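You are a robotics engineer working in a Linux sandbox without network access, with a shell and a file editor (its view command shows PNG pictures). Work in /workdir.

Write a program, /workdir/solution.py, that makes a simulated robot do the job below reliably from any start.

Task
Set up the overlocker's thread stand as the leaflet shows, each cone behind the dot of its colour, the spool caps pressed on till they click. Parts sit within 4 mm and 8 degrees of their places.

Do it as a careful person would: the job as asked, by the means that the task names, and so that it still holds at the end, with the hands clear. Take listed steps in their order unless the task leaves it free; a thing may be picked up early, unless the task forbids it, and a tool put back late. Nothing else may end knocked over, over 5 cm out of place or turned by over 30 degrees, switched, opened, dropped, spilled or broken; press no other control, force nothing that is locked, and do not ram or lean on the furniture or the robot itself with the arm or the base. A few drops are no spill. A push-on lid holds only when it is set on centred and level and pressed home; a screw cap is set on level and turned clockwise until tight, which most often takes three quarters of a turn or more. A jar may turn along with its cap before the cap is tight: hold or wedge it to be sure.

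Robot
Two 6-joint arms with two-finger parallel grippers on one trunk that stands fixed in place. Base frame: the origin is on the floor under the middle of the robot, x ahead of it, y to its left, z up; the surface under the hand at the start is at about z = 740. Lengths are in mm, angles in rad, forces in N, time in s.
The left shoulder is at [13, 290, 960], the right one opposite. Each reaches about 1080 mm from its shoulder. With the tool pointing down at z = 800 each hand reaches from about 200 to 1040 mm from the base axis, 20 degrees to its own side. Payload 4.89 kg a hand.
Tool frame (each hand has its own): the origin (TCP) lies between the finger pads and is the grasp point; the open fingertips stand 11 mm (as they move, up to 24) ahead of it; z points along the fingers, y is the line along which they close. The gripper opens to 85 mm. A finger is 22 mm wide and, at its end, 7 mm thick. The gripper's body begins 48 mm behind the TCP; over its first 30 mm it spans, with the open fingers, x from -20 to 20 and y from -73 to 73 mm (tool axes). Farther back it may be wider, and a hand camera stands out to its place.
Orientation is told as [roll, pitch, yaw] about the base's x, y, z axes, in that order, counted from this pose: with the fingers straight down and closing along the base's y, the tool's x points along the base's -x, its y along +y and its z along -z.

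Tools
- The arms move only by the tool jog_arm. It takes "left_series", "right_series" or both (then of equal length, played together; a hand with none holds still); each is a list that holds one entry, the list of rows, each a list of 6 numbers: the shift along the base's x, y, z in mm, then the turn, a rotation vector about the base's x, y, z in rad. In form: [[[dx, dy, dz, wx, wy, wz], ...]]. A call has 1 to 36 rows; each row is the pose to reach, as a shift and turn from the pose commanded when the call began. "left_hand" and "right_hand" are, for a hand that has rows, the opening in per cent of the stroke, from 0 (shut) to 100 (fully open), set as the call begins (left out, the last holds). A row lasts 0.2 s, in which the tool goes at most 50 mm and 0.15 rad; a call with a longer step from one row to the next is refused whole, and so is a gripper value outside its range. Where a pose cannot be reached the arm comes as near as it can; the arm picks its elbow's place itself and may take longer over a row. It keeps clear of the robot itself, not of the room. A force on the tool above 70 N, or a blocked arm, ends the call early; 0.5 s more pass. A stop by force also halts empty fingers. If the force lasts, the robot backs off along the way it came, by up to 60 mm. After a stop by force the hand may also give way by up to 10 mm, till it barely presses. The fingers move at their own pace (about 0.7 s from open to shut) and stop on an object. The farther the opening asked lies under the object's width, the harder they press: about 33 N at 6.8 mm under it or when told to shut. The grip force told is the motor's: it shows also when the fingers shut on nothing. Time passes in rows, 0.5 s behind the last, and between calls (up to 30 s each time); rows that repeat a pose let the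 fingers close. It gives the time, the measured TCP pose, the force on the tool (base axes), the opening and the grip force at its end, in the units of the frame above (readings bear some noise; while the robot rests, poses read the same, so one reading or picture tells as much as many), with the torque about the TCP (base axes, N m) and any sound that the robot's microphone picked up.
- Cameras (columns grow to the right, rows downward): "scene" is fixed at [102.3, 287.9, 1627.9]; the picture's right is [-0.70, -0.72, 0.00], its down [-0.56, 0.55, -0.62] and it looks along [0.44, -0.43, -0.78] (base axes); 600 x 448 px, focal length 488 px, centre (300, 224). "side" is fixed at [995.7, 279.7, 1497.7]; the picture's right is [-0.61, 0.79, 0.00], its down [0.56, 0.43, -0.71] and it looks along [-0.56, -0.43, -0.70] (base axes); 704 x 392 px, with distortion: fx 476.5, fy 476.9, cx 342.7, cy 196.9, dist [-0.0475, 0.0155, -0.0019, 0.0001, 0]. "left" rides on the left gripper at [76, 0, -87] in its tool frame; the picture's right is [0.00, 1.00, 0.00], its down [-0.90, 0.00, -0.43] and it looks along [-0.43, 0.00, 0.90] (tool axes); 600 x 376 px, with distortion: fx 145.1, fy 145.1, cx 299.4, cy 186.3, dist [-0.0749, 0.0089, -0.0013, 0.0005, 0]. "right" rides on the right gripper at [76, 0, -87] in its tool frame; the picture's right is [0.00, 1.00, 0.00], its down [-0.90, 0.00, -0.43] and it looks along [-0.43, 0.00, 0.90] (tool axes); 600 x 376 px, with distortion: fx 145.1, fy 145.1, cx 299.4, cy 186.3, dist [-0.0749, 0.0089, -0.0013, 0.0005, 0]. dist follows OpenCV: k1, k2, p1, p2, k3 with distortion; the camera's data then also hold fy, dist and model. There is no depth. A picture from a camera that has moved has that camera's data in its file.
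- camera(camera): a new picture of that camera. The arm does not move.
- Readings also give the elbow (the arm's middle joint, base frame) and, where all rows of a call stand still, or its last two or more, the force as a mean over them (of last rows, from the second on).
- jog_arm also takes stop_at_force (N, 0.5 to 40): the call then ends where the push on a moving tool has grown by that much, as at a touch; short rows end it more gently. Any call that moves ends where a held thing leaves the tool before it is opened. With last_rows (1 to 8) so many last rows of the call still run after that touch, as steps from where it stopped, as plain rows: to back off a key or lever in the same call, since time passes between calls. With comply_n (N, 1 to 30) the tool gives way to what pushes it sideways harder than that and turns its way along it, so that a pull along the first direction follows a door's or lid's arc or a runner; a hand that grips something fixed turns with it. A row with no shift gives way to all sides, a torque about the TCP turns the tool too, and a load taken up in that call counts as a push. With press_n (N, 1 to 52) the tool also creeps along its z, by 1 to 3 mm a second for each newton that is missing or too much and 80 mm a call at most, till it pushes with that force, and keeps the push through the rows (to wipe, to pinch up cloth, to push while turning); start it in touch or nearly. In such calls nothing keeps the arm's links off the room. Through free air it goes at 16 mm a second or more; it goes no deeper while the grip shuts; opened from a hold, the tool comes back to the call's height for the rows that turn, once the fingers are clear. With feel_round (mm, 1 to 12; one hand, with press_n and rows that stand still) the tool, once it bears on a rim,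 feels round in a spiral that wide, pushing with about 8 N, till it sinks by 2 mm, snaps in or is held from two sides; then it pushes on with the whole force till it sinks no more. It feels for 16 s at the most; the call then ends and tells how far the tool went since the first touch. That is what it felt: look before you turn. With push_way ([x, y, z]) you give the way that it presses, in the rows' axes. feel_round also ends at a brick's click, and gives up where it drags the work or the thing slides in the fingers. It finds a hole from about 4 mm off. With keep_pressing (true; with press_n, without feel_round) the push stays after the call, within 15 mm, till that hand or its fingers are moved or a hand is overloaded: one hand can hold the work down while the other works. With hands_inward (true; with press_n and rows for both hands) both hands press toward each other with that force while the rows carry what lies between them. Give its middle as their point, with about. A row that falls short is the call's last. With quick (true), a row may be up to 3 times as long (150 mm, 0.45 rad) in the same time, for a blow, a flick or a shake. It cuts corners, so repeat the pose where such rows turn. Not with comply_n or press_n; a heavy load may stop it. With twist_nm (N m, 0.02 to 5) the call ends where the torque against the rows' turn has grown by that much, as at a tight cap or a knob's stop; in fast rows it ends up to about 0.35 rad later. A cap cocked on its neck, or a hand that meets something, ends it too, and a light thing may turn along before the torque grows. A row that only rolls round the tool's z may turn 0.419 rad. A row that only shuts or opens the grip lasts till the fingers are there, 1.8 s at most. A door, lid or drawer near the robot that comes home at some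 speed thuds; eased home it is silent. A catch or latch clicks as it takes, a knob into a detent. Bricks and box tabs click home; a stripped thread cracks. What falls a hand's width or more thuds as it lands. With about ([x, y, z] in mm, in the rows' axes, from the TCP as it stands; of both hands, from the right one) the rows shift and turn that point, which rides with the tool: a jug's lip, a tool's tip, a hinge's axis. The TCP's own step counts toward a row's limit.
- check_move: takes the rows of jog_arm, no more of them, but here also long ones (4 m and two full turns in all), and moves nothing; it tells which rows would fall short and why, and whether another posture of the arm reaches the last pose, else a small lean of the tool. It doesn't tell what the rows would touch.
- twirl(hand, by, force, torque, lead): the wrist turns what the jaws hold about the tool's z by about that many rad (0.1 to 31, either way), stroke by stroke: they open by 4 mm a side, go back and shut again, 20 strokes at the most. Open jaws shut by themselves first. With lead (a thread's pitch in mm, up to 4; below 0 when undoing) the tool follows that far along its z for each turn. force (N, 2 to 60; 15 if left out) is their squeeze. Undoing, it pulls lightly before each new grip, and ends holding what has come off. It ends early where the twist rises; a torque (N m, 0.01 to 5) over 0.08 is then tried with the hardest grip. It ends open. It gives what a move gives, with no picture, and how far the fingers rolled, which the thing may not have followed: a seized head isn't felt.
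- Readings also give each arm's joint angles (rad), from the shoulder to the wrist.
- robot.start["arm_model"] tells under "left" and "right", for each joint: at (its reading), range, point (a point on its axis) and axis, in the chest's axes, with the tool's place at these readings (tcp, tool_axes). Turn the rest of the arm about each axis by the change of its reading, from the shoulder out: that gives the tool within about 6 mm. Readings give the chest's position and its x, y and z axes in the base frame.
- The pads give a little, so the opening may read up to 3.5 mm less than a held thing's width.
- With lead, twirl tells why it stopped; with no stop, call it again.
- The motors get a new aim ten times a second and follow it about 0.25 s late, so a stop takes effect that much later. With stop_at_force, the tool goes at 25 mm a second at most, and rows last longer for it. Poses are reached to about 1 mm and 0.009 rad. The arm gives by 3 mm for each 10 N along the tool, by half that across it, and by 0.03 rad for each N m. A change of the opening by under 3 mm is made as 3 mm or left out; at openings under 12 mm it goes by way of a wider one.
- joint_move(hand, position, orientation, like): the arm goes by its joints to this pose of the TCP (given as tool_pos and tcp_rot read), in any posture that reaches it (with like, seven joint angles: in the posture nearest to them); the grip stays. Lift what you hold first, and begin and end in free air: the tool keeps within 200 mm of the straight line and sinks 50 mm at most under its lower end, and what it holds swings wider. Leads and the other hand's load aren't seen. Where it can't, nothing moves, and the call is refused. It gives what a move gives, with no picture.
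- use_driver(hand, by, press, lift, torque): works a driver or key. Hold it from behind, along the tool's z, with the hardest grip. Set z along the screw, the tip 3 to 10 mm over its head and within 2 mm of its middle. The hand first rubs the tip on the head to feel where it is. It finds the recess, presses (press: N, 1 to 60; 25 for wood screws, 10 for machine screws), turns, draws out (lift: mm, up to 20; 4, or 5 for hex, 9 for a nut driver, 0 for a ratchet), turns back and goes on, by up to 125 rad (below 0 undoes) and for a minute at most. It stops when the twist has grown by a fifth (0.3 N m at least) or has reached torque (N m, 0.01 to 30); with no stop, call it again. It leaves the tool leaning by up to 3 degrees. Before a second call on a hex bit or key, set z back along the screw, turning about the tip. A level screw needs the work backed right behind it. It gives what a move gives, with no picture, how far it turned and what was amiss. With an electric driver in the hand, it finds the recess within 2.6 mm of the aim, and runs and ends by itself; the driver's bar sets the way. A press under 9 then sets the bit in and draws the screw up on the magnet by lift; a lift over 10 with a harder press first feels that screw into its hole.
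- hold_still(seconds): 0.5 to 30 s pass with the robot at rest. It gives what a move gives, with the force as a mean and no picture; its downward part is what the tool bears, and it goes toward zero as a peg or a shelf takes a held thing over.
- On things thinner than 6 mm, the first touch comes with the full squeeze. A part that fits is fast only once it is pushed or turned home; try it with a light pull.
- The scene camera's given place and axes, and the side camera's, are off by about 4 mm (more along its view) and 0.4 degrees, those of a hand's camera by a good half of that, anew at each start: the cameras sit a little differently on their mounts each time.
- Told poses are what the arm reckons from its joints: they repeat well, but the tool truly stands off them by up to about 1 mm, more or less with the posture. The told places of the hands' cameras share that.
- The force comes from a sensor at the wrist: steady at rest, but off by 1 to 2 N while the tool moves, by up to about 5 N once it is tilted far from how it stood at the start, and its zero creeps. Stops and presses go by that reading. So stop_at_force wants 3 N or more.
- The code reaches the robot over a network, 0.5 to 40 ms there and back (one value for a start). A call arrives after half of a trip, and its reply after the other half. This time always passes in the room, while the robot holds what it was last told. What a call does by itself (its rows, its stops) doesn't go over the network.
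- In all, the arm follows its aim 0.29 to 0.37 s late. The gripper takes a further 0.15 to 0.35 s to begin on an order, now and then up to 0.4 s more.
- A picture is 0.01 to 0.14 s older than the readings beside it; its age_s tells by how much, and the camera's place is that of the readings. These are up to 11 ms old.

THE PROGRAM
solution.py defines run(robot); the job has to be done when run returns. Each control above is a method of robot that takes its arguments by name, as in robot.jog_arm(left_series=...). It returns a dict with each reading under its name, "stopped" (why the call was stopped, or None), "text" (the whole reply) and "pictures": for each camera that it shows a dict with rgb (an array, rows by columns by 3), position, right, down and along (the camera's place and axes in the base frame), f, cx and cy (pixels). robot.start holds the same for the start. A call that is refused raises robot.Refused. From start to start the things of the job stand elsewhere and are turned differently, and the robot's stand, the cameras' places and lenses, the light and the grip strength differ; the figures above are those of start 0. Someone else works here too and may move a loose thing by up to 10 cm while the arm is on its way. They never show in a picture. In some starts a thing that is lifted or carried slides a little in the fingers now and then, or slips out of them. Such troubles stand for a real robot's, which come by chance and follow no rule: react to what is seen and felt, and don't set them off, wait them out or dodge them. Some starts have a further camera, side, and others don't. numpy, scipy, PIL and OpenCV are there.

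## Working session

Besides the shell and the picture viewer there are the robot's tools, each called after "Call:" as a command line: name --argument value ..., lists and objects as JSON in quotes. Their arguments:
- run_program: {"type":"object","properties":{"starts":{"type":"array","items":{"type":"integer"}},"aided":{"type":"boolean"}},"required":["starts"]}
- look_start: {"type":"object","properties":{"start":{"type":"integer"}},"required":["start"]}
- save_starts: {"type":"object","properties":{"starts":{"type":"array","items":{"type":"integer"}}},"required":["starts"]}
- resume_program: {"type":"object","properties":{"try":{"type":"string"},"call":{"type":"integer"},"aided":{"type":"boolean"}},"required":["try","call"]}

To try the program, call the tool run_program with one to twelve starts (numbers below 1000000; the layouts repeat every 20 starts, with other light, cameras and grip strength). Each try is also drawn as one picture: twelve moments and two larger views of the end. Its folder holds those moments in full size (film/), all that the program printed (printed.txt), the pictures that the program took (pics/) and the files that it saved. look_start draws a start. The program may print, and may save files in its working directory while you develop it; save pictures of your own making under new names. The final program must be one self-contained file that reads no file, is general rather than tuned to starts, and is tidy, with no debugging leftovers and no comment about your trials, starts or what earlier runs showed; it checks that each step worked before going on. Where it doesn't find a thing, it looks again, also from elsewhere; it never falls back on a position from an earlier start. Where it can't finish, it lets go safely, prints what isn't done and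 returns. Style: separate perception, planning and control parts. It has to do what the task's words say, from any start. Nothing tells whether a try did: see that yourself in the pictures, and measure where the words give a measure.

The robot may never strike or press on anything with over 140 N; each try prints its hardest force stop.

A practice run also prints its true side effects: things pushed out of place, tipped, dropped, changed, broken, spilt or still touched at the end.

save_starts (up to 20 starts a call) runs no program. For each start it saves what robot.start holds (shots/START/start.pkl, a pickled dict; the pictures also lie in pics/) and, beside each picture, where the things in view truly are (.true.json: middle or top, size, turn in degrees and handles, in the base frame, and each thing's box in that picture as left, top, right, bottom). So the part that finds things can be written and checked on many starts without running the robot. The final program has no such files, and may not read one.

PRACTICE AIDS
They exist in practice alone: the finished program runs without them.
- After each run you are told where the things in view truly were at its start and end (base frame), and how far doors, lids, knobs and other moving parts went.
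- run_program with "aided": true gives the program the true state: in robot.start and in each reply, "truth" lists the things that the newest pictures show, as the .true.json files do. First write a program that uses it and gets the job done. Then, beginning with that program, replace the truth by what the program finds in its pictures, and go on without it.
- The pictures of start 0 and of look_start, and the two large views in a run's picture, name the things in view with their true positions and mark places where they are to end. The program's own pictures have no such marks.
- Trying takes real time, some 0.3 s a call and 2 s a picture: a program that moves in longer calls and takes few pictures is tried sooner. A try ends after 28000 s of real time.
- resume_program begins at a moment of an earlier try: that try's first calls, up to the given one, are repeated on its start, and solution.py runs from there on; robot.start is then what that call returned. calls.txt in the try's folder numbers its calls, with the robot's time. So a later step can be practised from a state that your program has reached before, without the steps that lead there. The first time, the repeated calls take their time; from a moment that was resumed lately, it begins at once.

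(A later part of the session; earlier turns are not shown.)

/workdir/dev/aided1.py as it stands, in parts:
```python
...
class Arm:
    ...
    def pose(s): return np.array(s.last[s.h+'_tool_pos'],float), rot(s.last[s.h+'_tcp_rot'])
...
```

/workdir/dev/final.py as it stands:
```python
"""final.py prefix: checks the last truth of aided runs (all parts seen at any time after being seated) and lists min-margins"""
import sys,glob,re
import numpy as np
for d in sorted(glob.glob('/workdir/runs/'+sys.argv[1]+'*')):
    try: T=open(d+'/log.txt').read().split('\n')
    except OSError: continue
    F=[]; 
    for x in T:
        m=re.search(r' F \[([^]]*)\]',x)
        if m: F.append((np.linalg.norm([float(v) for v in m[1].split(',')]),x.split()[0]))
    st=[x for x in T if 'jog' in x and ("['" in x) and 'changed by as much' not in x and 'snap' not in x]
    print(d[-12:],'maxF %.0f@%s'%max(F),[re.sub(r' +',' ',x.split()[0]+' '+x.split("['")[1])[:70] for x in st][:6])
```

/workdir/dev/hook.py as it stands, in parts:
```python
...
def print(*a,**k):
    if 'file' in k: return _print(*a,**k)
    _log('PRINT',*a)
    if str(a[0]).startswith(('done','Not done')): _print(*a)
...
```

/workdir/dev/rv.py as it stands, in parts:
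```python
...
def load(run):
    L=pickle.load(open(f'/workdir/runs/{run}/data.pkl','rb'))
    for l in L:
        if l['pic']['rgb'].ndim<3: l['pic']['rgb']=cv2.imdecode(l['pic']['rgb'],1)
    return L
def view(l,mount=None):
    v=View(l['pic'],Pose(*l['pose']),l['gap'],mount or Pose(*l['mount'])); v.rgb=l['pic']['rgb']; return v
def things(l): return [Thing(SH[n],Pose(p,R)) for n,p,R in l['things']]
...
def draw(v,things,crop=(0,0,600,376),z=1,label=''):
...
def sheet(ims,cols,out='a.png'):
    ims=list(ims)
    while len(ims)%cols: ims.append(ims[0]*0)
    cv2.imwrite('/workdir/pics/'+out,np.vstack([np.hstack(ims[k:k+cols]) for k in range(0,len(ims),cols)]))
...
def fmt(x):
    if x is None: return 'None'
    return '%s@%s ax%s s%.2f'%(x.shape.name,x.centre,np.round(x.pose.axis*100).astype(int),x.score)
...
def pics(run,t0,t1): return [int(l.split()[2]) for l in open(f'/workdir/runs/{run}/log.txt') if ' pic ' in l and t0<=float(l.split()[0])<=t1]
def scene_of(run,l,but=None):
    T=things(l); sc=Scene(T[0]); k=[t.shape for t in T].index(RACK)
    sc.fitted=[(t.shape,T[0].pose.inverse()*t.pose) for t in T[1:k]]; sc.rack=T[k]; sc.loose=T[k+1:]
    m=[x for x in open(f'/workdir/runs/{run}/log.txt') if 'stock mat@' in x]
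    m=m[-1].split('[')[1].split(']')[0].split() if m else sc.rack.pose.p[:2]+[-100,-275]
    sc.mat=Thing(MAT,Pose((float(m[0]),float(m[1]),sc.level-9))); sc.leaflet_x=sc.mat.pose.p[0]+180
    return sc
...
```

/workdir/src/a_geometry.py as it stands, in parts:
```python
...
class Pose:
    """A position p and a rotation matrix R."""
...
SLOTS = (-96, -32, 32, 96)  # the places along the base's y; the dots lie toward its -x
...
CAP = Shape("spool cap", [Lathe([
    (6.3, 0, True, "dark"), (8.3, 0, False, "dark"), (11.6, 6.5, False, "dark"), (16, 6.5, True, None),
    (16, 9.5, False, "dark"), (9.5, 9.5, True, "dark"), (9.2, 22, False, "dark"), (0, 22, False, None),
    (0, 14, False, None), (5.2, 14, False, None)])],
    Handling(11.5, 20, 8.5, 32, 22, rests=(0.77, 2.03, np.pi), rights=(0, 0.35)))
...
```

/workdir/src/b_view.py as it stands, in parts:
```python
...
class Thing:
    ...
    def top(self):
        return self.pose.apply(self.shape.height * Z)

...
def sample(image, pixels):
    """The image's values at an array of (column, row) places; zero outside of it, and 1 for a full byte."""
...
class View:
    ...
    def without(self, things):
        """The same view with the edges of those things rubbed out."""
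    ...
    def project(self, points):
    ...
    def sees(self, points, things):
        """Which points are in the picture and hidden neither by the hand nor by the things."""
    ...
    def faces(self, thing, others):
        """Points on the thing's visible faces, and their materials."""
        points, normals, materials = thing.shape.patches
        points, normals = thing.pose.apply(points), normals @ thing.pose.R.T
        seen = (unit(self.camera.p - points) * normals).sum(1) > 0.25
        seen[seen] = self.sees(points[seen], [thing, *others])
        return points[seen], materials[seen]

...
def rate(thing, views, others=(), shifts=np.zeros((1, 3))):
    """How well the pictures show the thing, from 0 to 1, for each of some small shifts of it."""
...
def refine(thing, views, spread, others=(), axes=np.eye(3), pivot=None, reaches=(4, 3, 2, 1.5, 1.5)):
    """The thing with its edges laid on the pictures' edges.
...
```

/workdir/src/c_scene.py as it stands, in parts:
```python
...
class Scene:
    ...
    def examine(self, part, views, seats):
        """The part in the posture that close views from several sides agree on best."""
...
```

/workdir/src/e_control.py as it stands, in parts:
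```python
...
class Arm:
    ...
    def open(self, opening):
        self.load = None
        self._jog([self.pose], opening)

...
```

Call:
run_program --starts '[401,409,410,403,404,405,407,408]' --aided true

```text
start 401: the program ran to its end; ended at 4564 s after 3243 calls; force stops 0; side effects: none; picture: runs/029_start401/film.png
truly, at the start (base frame, mm): thread stand base middle [445.0, -90.0, 761.0], turned -90.0 degrees; spindle middle [495.0, 275.0, 797.0], turned -90.0 degrees; cone holder middle [284.0, -304.0, 762.0], turned 149.0 degrees; overlocker cone middle [295.0, 120.0, 782.0], turned -90.0 degrees; spindle middle [495.0, 230.0, 797.0], turned -90.0 degrees; cone holder middle [236.0, -397.0, 762.0], turned 150.0 degrees; overlocker cone middle [385.0, 200.0, 782.0], turned -90.0 degrees; spindle middle [495.0, 185.0, 797.0], turned -90.0 degrees; cone holder middle [396.0, -389.0, 762.0], turned -1.0 degrees; overlocker cone middle [395.0, 110.0, 782.0], turned -90.0 degrees; spindle middle [495.0, 140.0, 797.0], turned -90.0 degrees; cone holder middle [526.0, -466.0, 762.0], turned 31.0 degrees; overlocker cone middle [295.0, 210.0, 782.0], turned -90.0 degrees; square mast middle [495.0, 95.0, 824.0], turned -90.0 degrees; thread guide middle [301.0, -90.0, 759.0], turned -90.0 degrees; spool cap middle [450.0, -290.0, 760.0], turned -90.0 degrees
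truly, at the end (base frame, mm): thread stand base middle [445.0, -90.0, 761.0], turned -90.0 degrees; spindle middle [437.0, -186.0, 803.0], turned -84.0 degrees; cone holder middle [438.0, -186.0, 786.0], turned -174.0 degrees; overlocker cone middle [438.0, 7.0, 810.0], turned -90.0 degrees; spindle middle [437.0, -122.0, 803.0], turned -90.0 degrees; cone holder middle [437.0, -58.0, 786.0], turned -136.0 degrees; overlocker cone middle [437.0, -58.0, 810.0], turned -90.0 degrees; spindle middle [437.0, -58.0, 803.0], turned -90.0 degrees; cone holder middle [438.0, -122.0, 786.0], turned -97.0 degrees; overlocker cone middle [438.0, -121.0, 810.0], turned -89.0 degrees; spindle middle [437.0, 6.0, 803.0], turned -90.0 degrees; cone holder middle [437.0, 6.0, 786.0], turned -131.0 degrees; overlocker cone middle [437.0, -186.0, 810.0], turned -90.0 degrees; square mast middle [481.0, -90.0, 830.0], turned -91.0 degrees; thread guide middle [462.0, -91.0, 899.0], turned -90.0 degrees; spool cap middle [437.0, 6.0, 848.0], turned 16.0 degrees
Not done: spool cap at -96 mm along the base
done 17/18 clock 4564 cpu 356 calls 3225 pics 501 taps {'spool cap': 325}

start 409: the program ran to its end; ended at 901 s after 574 calls; force stops 0; side effects: none; picture: runs/029_start409/film.png
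truly, at the start (base frame, mm): thread stand base middle [444.0, 52.0, 761.0], turned -90.0 degrees; spindle middle [492.0, 418.0, 797.0], turned -90.0 degrees; cone holder middle [274.0, -314.0, 762.0], turned 141.0 degrees; overlocker cone middle [287.0, 280.0, 782.0], turned -59.0 degrees; spindle middle [492.0, 373.0, 797.0], turned -90.0 degrees; cone holder middle [353.0, -317.0, 762.0], turned -20.0 degrees; overlocker cone middle [418.0, 343.0, 782.0], turned 99.0 degrees; spindle middle [493.0, 328.0, 797.0], turned -90.0 degrees; cone holder middle [439.0, -296.0, 762.0], turned 135.0 degrees; overlocker cone middle [393.0, 252.0, 782.0], turned -90.0 degrees; spindle middle [493.0, 283.0, 797.0], turned -90.0 degrees; cone holder middle [528.0, -309.0, 762.0], turned 141.0 degrees; overlocker cone middle [293.0, 352.0, 782.0], turned -90.0 degrees; square mast middle [493.0, 238.0, 824.0], turned -90.0 degrees; thread guide middle [300.0, 52.0, 759.0], turned -90.0 degrees; spool cap middle [450.0, -147.0, 760.0], turned -90.0 degrees
truly, at the end (base frame, mm): thread stand base middle [444.0, 52.0, 761.0], turned -90.0 degrees; spindle middle [436.0, -44.0, 803.0], turned -89.0 degrees; cone holder middle [436.0, 148.0, 786.0], turned 171.0 degrees; overlocker cone middle [436.0, 149.0, 810.0], turned -59.0 degrees; spindle middle [436.0, 20.0, 803.0], turned -90.0 degrees; cone holder middle [436.0, 84.0, 786.0], turned -51.0 degrees; overlocker cone middle [436.0, 84.0, 810.0], turned 100.0 degrees; spindle middle [436.0, 84.0, 803.0], turned -90.0 degrees; cone holder middle [437.0, -44.0, 786.0], turned 135.0 degrees; overlocker cone middle [437.0, 21.0, 810.0], turned -90.0 degrees; spindle middle [436.0, 148.0, 803.0], turned -91.0 degrees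; cone holder middle [436.0, 21.0, 786.0], turned 81.0 degrees; overlocker cone middle [437.0, -44.0, 810.0], turned -104.0 degrees; square mast middle [480.0, 53.0, 830.0], turned -89.0 degrees; thread guide middle [461.0, 52.0, 899.0], turned -90.0 degrees; spool cap middle [436.0, -44.0, 848.0], turned -90.0 degrees
done 18/18 clock 901 cpu 90 calls 564 pics 147 taps {}

start 410: the program ran to its end; ended at 1314 s after 809 calls; force stops 0; side effects: none; picture: runs/029_start410/film.png
truly, at the start (base frame, mm): thread stand base middle [445.0, 10.0, 761.0], turned -90.0 degrees; spindle middle [495.0, 375.0, 797.0], turned -90.0 degrees; cone holder middle [388.0, -209.0, 762.0], turned 135.0 degrees; overlocker cone middle [295.0, 220.0, 782.0], turned -90.0 degrees; spindle middle [495.0, 330.0, 797.0], turned -90.0 degrees; cone holder middle [346.0, -368.0, 762.0], turned 54.0 degrees; overlocker cone middle [368.0, 300.0, 782.0], turned -165.0 degrees; spindle middle [495.0, 285.0, 797.0], turned -90.0 degrees; cone holder middle [544.0, -354.0, 762.0], turned -9.0 degrees; overlocker cone middle [395.0, 210.0, 782.0], turned -90.0 degrees; spindle middle [495.0, 240.0, 797.0], turned -90.0 degrees; cone holder middle [433.0, -329.0, 762.0], turned -116.0 degrees; overlocker cone middle [295.0, 310.0, 782.0], turned -90.0 degrees; square mast middle [495.0, 195.0, 824.0], turned -90.0 degrees; thread guide middle [303.0, 52.0, 759.0], turned -85.0 degrees; spool cap middle [450.0, -190.0, 760.0], turned -90.0 degrees
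truly, at the end (base frame, mm): thread stand base middle [445.0, 10.0, 761.0], turned -90.0 degrees; spindle middle [438.0, -87.0, 803.0], turned -96.0 degrees; cone holder middle [438.0, -86.0, 786.0], turned 134.0 degrees; overlocker cone middle [437.0, 107.0, 810.0], turned -90.0 degrees; spindle middle [437.0, -22.0, 803.0], turned -148.0 degrees; cone holder middle [437.0, 106.0, 786.0], turned 25.0 degrees; overlocker cone middle [438.0, 42.0, 810.0], turned -165.0 degrees; spindle middle [437.0, 42.0, 803.0], turned -86.0 degrees; cone holder middle [437.0, 42.0, 786.0], turned 67.0 degrees; overlocker cone middle [438.0, -22.0, 810.0], turned -90.0 degrees; spindle middle [437.0, 106.0, 803.0], turned -89.0 degrees; cone holder middle [438.0, -22.0, 786.0], turned -111.0 degrees; overlocker cone middle [439.0, -87.0, 810.0], turned 134.0 degrees; square mast middle [481.0, 10.0, 830.0], turned -90.0 degrees; thread guide middle [462.0, 10.0, 899.0], turned -90.0 degrees; spool cap middle [439.0, -88.0, 848.0], turned -109.0 degrees
done 18/18 clock 1314 cpu 124 calls 799 pics 182 taps {'spindle': 25, 'spool cap': 5}

start 403: the program ran to its end; ended at 1149 s after 711 calls; force stops 0; side effects: none; picture: runs/029_start403/film.png
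truly, at the start (base frame, mm): thread stand base middle [495.0, -40.0, 761.0], turned -90.0 degrees; spindle middle [545.0, 325.0, 797.0], turned -90.0 degrees; cone holder middle [290.0, -307.0, 762.0], turned -179.0 degrees; overlocker cone middle [345.0, 170.0, 782.0], turned -90.0 degrees; spindle middle [545.0, 280.0, 797.0], turned -90.0 degrees; cone holder middle [549.0, -389.0, 762.0], turned -147.0 degrees; overlocker cone middle [470.0, 249.0, 782.0], turned -5.0 degrees; spindle middle [545.0, 235.0, 797.0], turned -90.0 degrees; cone holder middle [368.0, -247.0, 762.0], turned -12.0 degrees; overlocker cone middle [445.0, 160.0, 782.0], turned -90.0 degrees; spindle middle [545.0, 190.0, 797.0], turned -90.0 degrees; cone holder middle [396.0, -399.0, 762.0], turned -123.0 degrees; overlocker cone middle [330.0, 243.0, 782.0], turned 18.0 degrees; square mast middle [545.0, 145.0, 824.0], turned -90.0 degrees; thread guide middle [364.0, 19.0, 759.0], turned -90.0 degrees; spool cap middle [500.0, -240.0, 760.0], turned -90.0 degrees
truly, at the end (base frame, mm): thread stand base middle [495.0, -40.0, 761.0], turned -90.0 degrees; spindle middle [487.0, -136.0, 803.0], turned -87.0 degrees; cone holder middle [487.0, -73.0, 786.0], turned -163.0 degrees; overlocker cone middle [487.0, 57.0, 810.0], turned -90.0 degrees; spindle middle [487.0, -72.0, 803.0], turned -150.0 degrees; cone holder middle [487.0, -8.0, 786.0], turned -174.0 degrees; overlocker cone middle [487.0, -7.0, 810.0], turned -5.0 degrees; spindle middle [487.0, -8.0, 803.0], turned -132.0 degrees; cone holder middle [487.0, -136.0, 786.0], turned 7.0 degrees; overlocker cone middle [487.0, -72.0, 810.0], turned 170.0 degrees; spindle middle [487.0, 56.0, 803.0], turned -62.0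 degrees; cone holder middle [487.0, 56.0, 786.0], turned -156.0 degrees; overlocker cone middle [486.0, -137.0, 810.0], turned 15.0 degrees; square mast middle [531.0, -40.0, 830.0], turned -90.0 degrees; thread guide middle [511.0, -40.0, 899.0], turned -90.0 degrees; spool cap middle [487.0, -136.0, 848.0], turned -75.0 degrees
done 18/18 clock 1149 cpu 145 calls 698 pics 187 taps {'spindle': 1}

start 404: the program ran to its end; ended at 1193 s after 714 calls; force stops 0; side effects: none; picture: runs/029_start404/film.png
truly, at the start (base frame, mm): thread stand base middle [495.0, -40.0, 761.0], turned -90.0 degrees; spindle middle [545.0, 325.0, 797.0], turned -90.0 degrees; cone holder middle [279.0, -253.0, 761.0], turned -57.0 degrees; overlocker cone middle [345.0, 170.0, 782.0], turned -90.0 degrees; spindle middle [545.0, 280.0, 797.0], turned -90.0 degrees; cone holder middle [376.0, -328.0, 762.0], turned -38.0 degrees; overlocker cone middle [464.0, 250.0, 782.0], turned 115.0 degrees; spindle middle [545.0, 235.0, 797.0], turned -90.0 degrees; cone holder middle [377.0, -254.0, 762.0], turned 159.0 degrees; overlocker cone middle [445.0, 160.0, 782.0], turned -90.0 degrees; spindle middle [545.0, 190.0, 797.0], turned -90.0 degrees; cone holder middle [485.0, -380.0, 762.0], turned -125.0 degrees; overlocker cone middle [330.0, 252.0, 782.0], turned -169.0 degrees; square mast middle [545.0, 145.0, 824.0], turned -90.0 degrees; thread guide middle [383.0, -33.0, 759.0], turned -98.0 degrees; spool cap middle [500.0, -240.0, 760.0], turned -90.0 degrees
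truly, at the end (base frame, mm): thread stand base middle [495.0, -40.0, 761.0], turned -90.0 degrees; spindle middle [487.0, -136.0, 803.0], turned -91.0 degrees; cone holder middle [487.0, -72.0, 786.0], turned 37.0 degrees; overlocker cone middle [488.0, 57.0, 810.0], turned -90.0 degrees; spindle middle [487.0, -72.0, 803.0], turned -90.0 degrees; cone holder middle [487.0, -8.0, 786.0], turned -37.0 degrees; overlocker cone middle [487.0, -7.0, 810.0], turned 116.0 degrees; spindle middle [487.0, -8.0, 803.0], turned -88.0 degrees; cone holder middle [487.0, -136.0, 786.0], turned 159.0 degrees; overlocker cone middle [487.0, -72.0, 810.0], turned -90.0 degrees; spindle middle [487.0, 56.0, 803.0], turned -88.0 degrees; cone holder middle [487.0, 57.0, 786.0], turned -94.0 degrees; overlocker cone middle [487.0, -136.0, 810.0], turned -169.0 degrees; square mast middle [531.0, -40.0, 830.0], turned -90.0 degrees; thread guide middle [512.0, -41.0, 899.0], turned -90.0 degrees; spool cap middle [487.0, -72.0, 848.0], turned -75.0 degrees
done 18/18 clock 1193 cpu 139 calls 706 pics 190 taps {}

start 405: the program ran to its end; ended at 1240 s after 724 calls; force stops 0; side effects: none; picture: runs/029_start405/film.png
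truly, at the start (base frame, mm): thread stand base middle [545.0, -40.0, 761.0], turned -90.0 degrees; spindle middle [595.0, 325.0, 797.0], turned -90.0 degrees; cone holder middle [327.0, -301.0, 760.0], turned 73.0 degrees; overlocker cone middle [395.0, 170.0, 782.0], turned -90.0 degrees; spindle middle [595.0, 280.0, 797.0], turned -90.0 degrees; cone holder middle [606.0, -390.0, 762.0], turned 78.0 degrees; overlocker cone middle [482.0, 236.0, 782.0], turned 127.0 degrees; spindle middle [595.0, 235.0, 797.0], turned -90.0 degrees; cone holder middle [369.0, -386.0, 762.0], turned -26.0 degrees; overlocker cone middle [506.0, 145.0, 782.0], turned 43.0 degrees; spindle middle [595.0, 190.0, 797.0], turned -90.0 degrees; cone holder middle [497.0, -361.0, 762.0], turned 121.0 degrees; overlocker cone middle [395.0, 260.0, 782.0], turned -90.0 degrees; square mast middle [595.0, 145.0, 824.0], turned -90.0 degrees; thread guide middle [401.0, -40.0, 759.0], turned -90.0 degrees; spool cap middle [550.0, -240.0, 760.0], turned -90.0 degrees
truly, at the end (base frame, mm): thread stand base middle [545.0, -40.0, 761.0], turned -90.0 degrees; spindle middle [537.0, 56.0, 803.0], turned 35.0 degrees; cone holder middle [537.0, -8.0, 786.0], turned 175.0 degrees; overlocker cone middle [537.0, 57.0, 810.0], turned -89.0 degrees; spindle middle [537.0, -136.0, 803.0], turned -91.0 degrees; cone holder middle [537.0, -136.0, 786.0], turned 86.0 degrees; overlocker cone middle [538.0, -7.0, 810.0], turned 128.0 degrees; spindle middle [537.0, -72.0, 803.0], turned -90.0 degrees; cone holder middle [538.0, 56.0, 786.0], turned 5.0 degrees; overlocker cone middle [538.0, -71.0, 810.0], turned 11.0 degrees; spindle middle [537.0, -8.0, 803.0], turned -75.0 degrees;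 cone holder middle [537.0, -72.0, 786.0], turned 150.0 degrees; overlocker cone middle [537.0, -136.0, 810.0], turned -165.0 degrees; square mast middle [581.0, -40.0, 830.0], turned -90.0 degrees; thread guide middle [561.0, -39.0, 899.0], turned -90.0 degrees; spool cap middle [537.0, -136.0, 848.0], turned -60.0 degrees
done 18/18 clock 1240 cpu 125 calls 714 pics 184 taps {}

start 407: the program ran to its end; ended at 1248 s after 790 calls; force stops 0; side effects: none; picture: runs/029_start407/film.png
truly, at the start (base frame, mm): thread stand base middle [645.0, 10.0, 761.0], turned -90.0 degrees; spindle middle [695.0, 375.0, 797.0], turned -90.0 degrees; cone holder middle [558.0, -246.0, 762.0], turned 10.0 degrees; overlocker cone middle [495.0, 220.0, 782.0], turned -90.0 degrees; spindle middle [695.0, 330.0, 797.0], turned -90.0 degrees; cone holder middle [474.0, -257.0, 762.0], turned 101.0 degrees; overlocker cone middle [585.0, 300.0, 782.0], turned -90.0 degrees; spindle middle [695.0, 285.0, 797.0], turned -90.0 degrees; cone holder middle [738.0, -359.0, 762.0], turned -94.0 degrees; overlocker cone middle [595.0, 210.0, 782.0], turned -90.0 degrees; spindle middle [695.0, 240.0, 797.0], turned -90.0 degrees; cone holder middle [546.0, -367.0, 762.0], turned 169.0 degrees; overlocker cone middle [498.0, 324.0, 782.0], turned 8.0 degrees; square mast middle [695.0, 195.0, 824.0], turned -90.0 degrees; thread guide middle [501.0, 10.0, 759.0], turned -90.0 degrees; spool cap middle [650.0, -190.0, 760.0], turned -90.0 degrees
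truly, at the end (base frame, mm): thread stand base middle [645.0, 10.0, 761.0], turned -90.0 degrees; spindle middle [637.0, -86.0, 803.0], turned -90.0 degrees; cone holder middle [638.0, -86.0, 786.0], turned -31.0 degrees; overlocker cone middle [637.0, 107.0, 810.0], turned -89.0 degrees; spindle middle [637.0, -22.0, 803.0], turned -90.0 degrees; cone holder middle [637.0, -22.0, 786.0], turned 82.0 degrees; overlocker cone middle [638.0, 43.0, 810.0], turned -89.0 degrees; spindle middle [637.0, 42.0, 803.0], turned -78.0 degrees; cone holder middle [637.0, 42.0, 786.0], turned -48.0 degrees; overlocker cone middle [638.0, -22.0, 810.0], turned 135.0 degrees; spindle middle [637.0, 106.0, 803.0], turned -88.0 degrees; cone holder middle [637.0, 106.0, 786.0], turned 148.0 degrees; overlocker cone middle [638.0, -86.0, 810.0], turned 27.0 degrees; square mast middle [681.0, 10.0, 830.0], turned -90.0 degrees; thread guide middle [662.0, 10.0, 899.0], turned -90.0 degrees; spool cap middle [637.0, -86.0, 848.0], turned -105.0 degrees
done 18/18 clock 1248 cpu 153 calls 776 pics 205 taps {}

start 408: the program ran to its end; ended at 2463 s after 1530 calls; force stops 0; side effects: none; picture: runs/029_start408/film.png
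truly, at the start (base frame, mm): thread stand base middle [495.0, -90.0, 761.0], turned -90.0 degrees; spindle middle [545.0, 275.0, 797.0], turned -90.0 degrees; cone holder middle [390.0, -449.0, 762.0], turned -28.0 degrees; overlocker cone middle [345.0, 120.0, 782.0], turned -90.0 degrees; spindle middle [545.0, 230.0, 797.0], turned -90.0 degrees; cone holder middle [292.0, -421.0, 762.0], turned -67.0 degrees; overlocker cone middle [452.0, 207.0, 782.0], turned -157.0 degrees; spindle middle [545.0, 185.0, 797.0], turned -90.0 degrees; cone holder middle [375.0, -302.0, 762.0], turned 20.0 degrees; overlocker cone middle [429.0, 94.0, 782.0], turned 168.0 degrees; spindle middle [545.0, 140.0, 797.0], turned -90.0 degrees; cone holder middle [465.0, -418.0, 762.0], turned 70.0 degrees; overlocker cone middle [345.0, 210.0, 782.0], turned -90.0 degrees; square mast middle [545.0, 95.0, 824.0], turned -90.0 degrees; thread guide middle [369.0, -64.0, 759.0], turned -81.0 degrees; spool cap middle [500.0, -290.0, 760.0], turned -90.0 degrees
truly, at the end (base frame, mm): thread stand base middle [495.0, -90.0, 761.0], turned -90.0 degrees; spindle middle [487.0, -185.0, 803.0], turned -11.0 degrees; cone holder middle [487.0, 6.0, 786.0], turned -53.0 degrees; overlocker cone middle [487.0, 7.0, 810.0], turned -87.0 degrees; spindle middle [487.0, -122.0, 803.0], turned -149.0 degrees; cone holder middle [290.0, -408.0, 762.0], turned -70.0 degrees; overlocker cone middle [487.0, -58.0, 810.0], turned -157.0 degrees; spindle middle [487.0, -58.0, 803.0], turned -90.0 degrees; cone holder middle [487.0, -58.0, 786.0], turned -7.0 degrees; overlocker cone middle [487.0, -122.0, 810.0], turned 167.0 degrees; spindle middle [487.0, 6.0, 803.0], turned -88.0 degrees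; cone holder middle [487.0, -122.0, 786.0], turned 29.0 degrees; overlocker cone middle [345.0, 210.0, 782.0], turned -90.0 degrees; square mast middle [531.0, -89.0, 830.0], turned -90.0 degrees; thread guide middle [512.0, -90.0, 899.0], turned -90.0 degrees; spool cap middle [506.0, -296.0, 760.0], turned -72.0 degrees
Not done: cone holder at -96 mm along the base
Not done: blue cone at -96 mm along the base
Not done: spool cap at -96 mm along the base
done 15/18 clock 2463 cpu 412 calls 1484 pics 374 taps {'spindle': 2}
```

```bash
cd /workdir; for r in 401 408; do echo == $r; grep "PRINT" runs/029_start$r/log.txt | cut -c1-130 | head -24; done; python dev/final.py 029 | tail -9
```

```text
== 401
124.5 PRINT FAULT spindle row 33 of 36 [437.3, -184.5, 864.0]
134.4 PRINT spindle at -96 mm along the base: the spindle slipped out of the fingers
232.9 PRINT FAULT spindle row 16 of 21 [446.3, 28.3, 865.7]
238.9 PRINT spindle at +96 mm along the base: the spindle slipped out of the fingers
307.3 PRINT cone holder at +96 mm along the base: the cone holder is no longer there
353.7 PRINT FAULT cone holder row 33 of 36 [442.1, -1.7, 893.2]
363.2 PRINT cone holder at +96 mm along the base: the cone holder slipped out of the fingers
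925.9 PRINT cone holder at +32 mm along the base: the jaws shut to 40 mm on the cone holder
973.3 PRINT FAULT cone holder row 5 of 26 [403.2, -345.3, 799.0]
977.2 PRINT cone holder at -32 mm along the base: the cone holder slipped out of the fingers
1117.4 PRINT FAULT red cone row 13 of 24 [344.9, -44.2, 843.9]
1122.9 PRINT red cone at -32 mm along the base: the red cone slipped out of the fingers
1292.5 PRINT FAULT spool cap row 15 of 18 [437.6, -186.3, 897.7]
1298.9 PRINT spool cap at -96 mm along the base: the spool cap slipped out of the fingers
1566.9 PRINT spool cap at -96 mm along the base: the spool cap does not go into its seat
1727.8 PRINT spool cap at -96 mm along the base: the spool cap does not go into its seat
1899.5 PRINT spool cap at -96 mm along the base: the spool cap does not go into its seat
2064.9 PRINT spool cap at -96 mm along the base: the spool cap does not go into its seat
2242.4 PRINT spool cap at -96 mm along the base: the spool cap does not go into its seat
2415.0 PRINT spool cap at -96 mm along the base: the spool cap does not go into its seat
2580.5 PRINT spool cap at -96 mm along the base: the spool cap does not go into its seat
2755.7 PRINT spool cap at -96 mm along the base: the spool cap does not go into its seat
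2910.0 PRINT spool cap at -96 mm along the base: the spool cap does not go into its seat
3080.8 PRINT spool cap at -96 mm along the base: the spool cap does not go into its seat
== 408
124.8 PRINT FAULT spindle row 31 of 35 [484.2, -177.8, 863.7]
133.6 PRINT spindle at -96 mm along the base: the spindle slipped out of the fingers
205.2 PRINT spindle at -96 mm along the base: the spindle is no longer there
338.8 PRINT FAULT spindle row 11 of 28 [477.0, 89.4, 864.1]
343.6 PRINT spindle at -32 mm along the base: the spindle slipped out of the fingers
475.4 PRINT FAULT cone holder row 2 of 36 [294.7, -419.5, 796.0]
478.5 PRINT cone holder at +96 mm along the base: the cone holder slipped out of the fingers
509.5 PRINT cone holder at +96 mm along the base: a move was refused: row 1 steps farther than a row can; nothing moved
560.5 PRINT FAULT cone holder row 9 of 32 [431.5, -341.4, 855.5]
564.9 PRINT cone holder at +32 mm along the base: the cone holder slipped out of the fingers
595.5 PRINT cone holder at +32 mm along the base: a move was refused: row 1 steps farther than a row can; nothing moved
686.0 PRINT FAULT cone holder row 22 of 23 [486.9, -121.2, 902.5]
693.4 PRINT cone holder at -32 mm along the base: the cone holder slipped out of the fingers
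769.2 PRINT cone holder at -96 mm along the base: a move was refused: row 1 steps farther than a row can; nothing moved
817.5 PRINT cone holder at -96 mm along the base: a move was refused: row 1 steps farther than a row can; nothing moved
866.8 PRINT cone holder at -96 mm along the base: a move was refused: row 1 steps farther than a row can; nothing moved
914.1 PRINT cone holder at -96 mm along the base: a move was refused: row 1 steps farther than a row can; nothing moved
961.5 PRINT cone holder at -96 mm along the base: a move was refused: row 1 steps farther than a row can; nothing moved
1010.4 PRINT cone holder at -96 mm along the base: a move was refused: row 1 steps farther than a row can; nothing moved
1060.1 PRINT cone holder at -96 mm along the base: a move was refused: row 1 steps farther than a row can; nothing moved
1108.1 PRINT cone holder at -96 mm along the base: a move was refused: row 1 steps farther than a row can; nothing moved
1157.3 PRINT cone holder at -96 mm along the base: a move was refused: row 1 steps farther than a row can; nothing moved
1205.2 PRINT cone holder at -96 mm along the base: a move was refused: row 1 steps farther than a row can; nothing moved
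1255.1 PRINT cone holder at -96 mm along the base: a move was refused: row 1 steps farther than a row can; nothing moved
029_start401 maxF 6@4159.4 []
029_start403 maxF 4@1108.3 []
029_start404 maxF 3@726.6 ["722.1 the right wrist leant on something, up to 9 N']"]
029_start405 maxF 4@539.2 []
029_start407 maxF 3@1008.5 ['560.8 stopped in row 10 (left hand): the held thing left the tool; the', '884.0 stopped in row 15 (left hand): the held thing left the tool; the']
029_start408 maxF 6@2353.4 ['511.7 stops so far: 1\', "stopped in row 2 (right hand): the arm was bl', "513.1 stops so far: 1']", "514.1 stops so far: 1']", "518.7 stops so far: 1']", "521.4 stops so far: 1']", "523.8 stops so far: 1']"]
029_start409 maxF 4@668.5 []
029_start410 maxF 4@453.7 ['1076.5 stopped in row 14 (right hand): the held thing left the tool; t']
```

```bash
cd /workdir && awk '$1>=478 && $1<=524' runs/029_start408/log.txt | cut -c1-420; echo; awk '$1>=1298 && $1<=1420' runs/029_start401/log.txt | grep -v "   pic\|   jog" | cut -c1-260 | head -40
```

```text
478.5    jog r 1 [291.8, -394.4, 796.3] [-0.002, 0.195, 0.526] F [0.0, -0.2, 1.0] gap 36.0 
478.5   ! attempt the cone holder slipped out of the fingers
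478.5 PRINT cone holder at +96 mm along the base: the cone holder slipped out of the fingers
479.9    jog r 1 [291.8, -394.4, 796.3] [-0.002, 0.195, 0.526] F [-0.3, -0.4, 0.2] gap 58.1 
481.5    jog r 5 [292.1, -393.8, 898.4] [-0.002, 0.194, 0.526] F [-0.8, 0.5, 0.0] gap 58.1 
484.6    jog r 12 [388.1, -465.0, 926.7] [0.0, 0.0, 0.0] F [-0.4, 0.2, 0.7] gap 84.7 
484.6    pic 75
487.5    jog r 11 [407.6, -324.3, 925.9] [0.0, 0.0, 0.0] F [0.4, -0.4, 0.2] gap 84.7 
487.5    pic 76
490.2    jog r 10 [332.6, -394.5, 928.8] [0.002, 0.298, -0.002] F [-0.7, 0.6, 0.0] gap 84.7 
490.2    pic 77
490.2 follow_base True base@[495.2 -89.2 761. ] ax[  0   0 100] s0.77 (err [0.2 0.8 0. ] tilt 0)
490.2 find_strays  -> [cone holder@[ 289.4 -408.4  762. ] ax[  0   0 100] s0.70 (err [-0.6 -0.4  0. ] tilt 0)] cpu5.1
501.5    jog r 27 [281.5, -422.0, 873.5] [0.0, -0.597, -2.094] F [-0.6, 0.9, 0.0] gap 59.8 
501.5    pic 78
501.5    check right hand would fall short: row 6, 7, 8, 9, 10, 11 (row 6: joint 6 at its end (1 is at the shoulder); short by 2.0 mm and 1.431 rad; another posture of the arm reaches the last pose)
501.5    check right hand would fall short: row 5, 6, 7, 8, 9, 10, 11 (row 5: joint 6 at its end (1 is at the shoulder); short by 2.0 mm and 2.094 rad; another posture of the arm reaches the last pose)
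501.5    check right hand would fall short: row 6 (row 6: the arm would meet the robot's body; short by 1.0 mm and 5.219 rad; another posture of the arm reaches the last pose)
509.5    jog r 36 [288.2, -425.6, 949.8] [0.466, -0.484, 0.822] F [1.4, -2.0, 0.0] gap 59.8 ["right hand out of reach, approached as far as the arm can: row 36 (row 36: the arm would meet the robot's body; short by 0.0 mm and 0.052 rad)"]
509.5   ! locate a move was refused: row 1 steps farther than a row can; nothing moved
509.5   ! attempt a move was refused: row 1 steps farther than a row can; nothing moved
509.5 PRINT cone holder at +96 mm along the base: a move was refused: row 1 steps farther than a row can; nothing moved
510.9    jog r 1 [288.5, -425.7, 949.7] [0.466, -0.484, 0.822] F [2.9, -2.7, -0.9] gap 81.5 
511.7    jog r 2 [288.7, -426.0, 951.3] [0.469, -0.484, 0.82] F [3.6, -2.9, 1.9] gap 81.9 ['stops so far: 1', "stopped in row 2 (right hand): the arm was blocked (arm near the robot's body); the commanded pose is now the measured one"]
513.1    jog r 1 [289.0, -426.2, 950.5] [0.471, -0.483, 0.82] F [3.6, -2.5, 0.3] gap 85.0 ['stops so far: 1']
514.1    jog r 2 [289.2, -425.6, 960.4] [0.47, -0.484, 0.82] F [2.2, -2.0, -0.8] gap 84.7 ['stops so far: 1']
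514.1 locate [cone holder] -> cone holder@[ 389.8 -449.1  761.7] ax[  0   0 100] s0.72 (err [-0.2 -0.1 -0.3] tilt 0) cpu0.0
518.7    jog r 17 [389.1, -373.4, 848.5] [-0.005, 0.004, 1.572] F [0.3, 0.1, 0.2] gap 44.1 ['stops so far: 1']
518.7    pic 79
518.7 measure [cone holder@[ 389.9 -448.7  762.1] ax[  0   0 100] s0.85 (err [-0.1  0.3  0.1] tilt 0), [View], 4] -> True cpu0.1
518.7 to_seat  -> Plan lean 0.00 above True w 22 give 3.5 spot None cpu0.1
521.4    jog r 9 [390.5, -448.6, 819.6] [0.003, -0.002, 1.572] F [-0.7, -0.1, 0.5] gap 44.1 ['stops so far: 1']
521.4    pic 80
521.4 measure [cone holder@[ 390.  -448.6  762.3] ax[  0   0 100] s0.78 (err [0.  0.4 0.3] tilt 0), [View, View], 1.50] -> True cpu0.1
523.8    jog r 8 [390.4, -448.6, 780.5] [0.003, -0.002, 1.572] F [0.1, 0.4, -0.3] gap 44.1 ['stops so far: 1']
523.8    pic 81
523.8 measure [cone holder@[ 390.  -448.6  762.5] ax[  0   0 100] s0.73 (err [0.  0.4 0.5] tilt 0), [View, View, View], 1.50] -> True cpu0.2

1298.9   ! attempt the spool cap slipped out of the fingers
1298.9 PRINT spool cap at -96 mm along the base: the spool cap slipped out of the fingers
1311.0 follow_base True base@[445.5 -90.5 761.7] ax[  0   0 100] s0.89 (err [ 0.5 -0.5  0.7] tilt 0)
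1311.0 find_strays  -> [spool cap@[ 436.6 -186.4  848.3] ax[  0   0 100] s0.27 (err [-13.4 103.6  88.3] tilt 0)] cpu3.7
1325.6 follow_base True base@[446.3 -90.7 761.9] ax[  0   0 100] s0.75 (err [ 1.3 -0.7  0.9] tilt 0)
1325.6 find_strays  -> [spool cap@[ 437.9 -185.5  848.8] ax[  0   0 100] s0.24 (err [-12.1 104.5  88.8] tilt 0)] cpu3.8
1344.2 follow_base True base@[444.4 -88.8 761.7] ax[  0   0 100] s0.77 (err [-0.6  1.2  0.7] tilt 0)
1344.2 find_strays  -> [spool cap@[ 436.2 -186.4  848.9] ax[  0   0 100] s0.47 (err [-13.8 103.6  88.9] tilt 0)] cpu4.1
1366.3 examine  -> spool cap@[ 435.  -188.2  848.9] ax[-34 -35  87] s0.25 (err [-15.  101.8  88.9] tilt 0) cpu2.0
1381.7 examine  -> spool cap@[ 436.8 -186.2  850.3] ax[-12  -3  99] s0.29 (err [-13.2 103.8  90.3] tilt 0) cpu2.0
1397.2 examine  -> spool cap@[ 436.6 -186.1  850.3] ax[-13  -4  99] s0.28 (err [-13.4 103.9  90.3] tilt 0) cpu2.1
1397.2 locate [spool cap] -> spool cap@[ 449.5 -290.6  760. ] ax[  0   0 100] s0.58 (err [-0.5 -0.6 -0. ] tilt 0) cpu20.2
1402.3 measure [spool cap@[ 450.  -290.1  760.7] ax[  0   0 100] s0.68 (err [-0.  -0.1  0.7] tilt 0), [View], 4] -> True cpu0.1
1402.3 to_seat  -> Plan lean 0.00 above True w 20 give 3.5 spot None cpu0.1
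1405.2 measure [spool cap@[ 450.2 -290.2  760.5] ax[  0   0 100] s0.65 (err [ 0.2 -0.2  0.5] tilt 0), [View, View], 1.50] -> True cpu0.1
1407.8 measure [spool cap@[ 450.2 -290.1  760.2] ax[  0   0 100] s0.65 (err [ 0.2 -0.1  0.2] tilt 0), [View, View, View], 1.50] -> True cpu0.1
1410.6 pick [spool cap@[ 450.2 -290.1  760.2] ax[  0   0 100] s0.65 (err [ -0.8  -0.1 -15.8] tilt 0), Plan lean 0.00 above True w 20 give 3.5 spot None, View] -> None cpu0.4
1414.7 measure_load [View, spool cap@[ 435.4 -184.7  882.3] ax[  0   0 100] s0.00 (err [-0.6  0.3  0.3] tilt 1)] -> spool cap@[ 435.4 -184.6  880.9] ax[  0   0 100] s0.39 (err [-0.6  0.4 -1.1] tilt 1) cpu0.0
1414.7 follow_base True base@[445.9 -90.7 761.7] ax[  0   0 100] s0.87 (err [ 0.9 -0.7  0.7] tilt 0)
```

```bash
cd /workdir && cat > /tmp/t.py <<'E'
exec(open('/workdir/dev/rv.py').read())
run='029_start401'; L=load(run); I=pics(run,1344.3,1366.4); sc=scene_of(run,L[I[-1]]); m=sc.loose[-1]; print(I,fmt(m))
V=[view(L[i]) for i in I]
seat=sc.base.pose*Pose((-8,-96,88))
p=sc.examine(m,V,[seat]); print(fmt(p))
others=sc.things(but=m)
W=[v.without([sc.mat,*others]) for v in V]
for k in (V,W):
    f=refine(Thing(CAP,seat),k,(1,1,3,.05,.05,.02),others); print(fmt(f),[float(rate(f,[v],others)[0]) for v in k])
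for v in V:
    P,M=v.faces(f,others); print(len(P),sample(v.maps['dark'],v.project(P)).mean(), sample(v.level,v.project(P)).round(2)*100)
def crop(v,c,s=50):
    x,y=v.project(c).astype(int); return (x-s,y-s,x+s,y+s)
sheet([draw(v,t,crop(v,f.centre),4,i) for t in ([],[f]) for i,v in zip(I,V)],3)
E
python /tmp/t.py; awk '$1>=1414 && $1<=1440' runs/029_start401/log.txt | grep "short" | cut -c1-100 | head -5
```

```text
[209, 210, 211] spool cap@[ 436.2 -186.4  848.9] ax[  0   0 100] s0.00
spool cap@[ 435.  -188.2  848.9] ax[-34 -35  87] s0.25
spool cap@[ 436.8 -186.2  849.8] ax[  0  -1 100] s0.69 [0.5170648971016686, 0.651137806380769, 0.8100270266655211]
spool cap@[ 436.8 -186.2  849.8] ax[  0  -1 100] s0.23 [0.3874567764360532, 0.3061307251193137, 0.0]
20 1.0 [33. 29. 30. 27. 26. 26. 27. 27. 26. 27. 32. 33. 33. 33. 33. 33. 32. 32. 32. 32.]
22 1.0 [33. 37. 39. 40. 39. 40. 39. 35. 31. 24. 23. 31. 43. 43. 42. 41. 43. 44. 45. 47. 45. 44.]
20 0.9825491 [33. 31. 29. 29. 35. 37. 35. 36. 38. 35. 41. 40. 39. 39. 39. 40. 40. 41. 41. 41.]
1420.3   short 21.7 spool cap@[ 437.7 -186.8  870.2] ax[  0  -1 100] s0.00 (err [-0.3  0.2 -0.8] til
1428.8   short 22.5 spool cap@[ 437.8 -187.1  871. ] ax[  0   0 100] s0.00 (err [-0.2 -0.1 -1. ] til
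1435.3   short 22.3 spool cap@[ 438.4 -184.7  870.8] ax[  0  -1 100] s0.00 (err [ 0.4  0.3 -0.2] til
1438.9   short 22.2 spool cap@[ 437.2 -187.9  870.7] ax[  0   0 100] s0.00 (err [ 0.2  0.1 -0.3] til
```

```bash
cd /workdir && cat > /tmp/t.py <<'E'
exec(open('/workdir/dev/rv.py').read())
res={0:[],1:[]}
for run in sorted(glob.glob('/workdir/runs/029_*')+glob.glob('/workdir/runs/024_start31*')):
    run=os.path.basename(run); L=load(run); n=0
    for i,l in enumerate(L):
        names=[t[0] for t in l['things']]
        if 'rack' not in names: continue
        k=names.index('rack')
        if sum(' cone' in x for x in names[:k])<4 or l['gap']<30: continue
        if run=='029_start401' and l['clock']>1290: break
        sc=scene_of(run,l); v=view(l); n+=1
        if n>25: break
        for y in SLOTS:
            seat=Pose((-8,y,88)); T=sc.things(); c=[t for t in T if t.shape is CAP and np.linalg.norm(t.pose.p-(sc.base.pose*seat).p)<1]
            others=[t for t in T if t not in c]; P=Thing(CAP,sc.base.pose*seat)
            if v.sees(P.top[None],others)[0] and np.linalg.norm(P.top-v.camera.p)<330:
                f=refine(P,[v],(1,1,3,.05,.05,.02),others)
                w=v.without([sc.mat,*others]); 
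                res[len(c)].append((f.score,float(rate(f,[w],others)[0]),np.linalg.norm(P.top-v.camera.p)))
for k in res: r=np.array(res[k]); print(k,len(r),'raw',100*np.percentile(r[:,0],[1,10,50,90,99]),'rubbed',100*np.percentile(r[:,1],[1,10,50,90,99]))
E
python /tmp/t.py
```

```text
0 134 raw [ 0.   1.4 16.2 41.7 60.6] rubbed [ 0.   0.   2.2  9.3 18. ]
1 130 raw [ 0.   3.4 72.  85.5 89.1] rubbed [ 0.   0.1 33.9 65.3 74.7]
```

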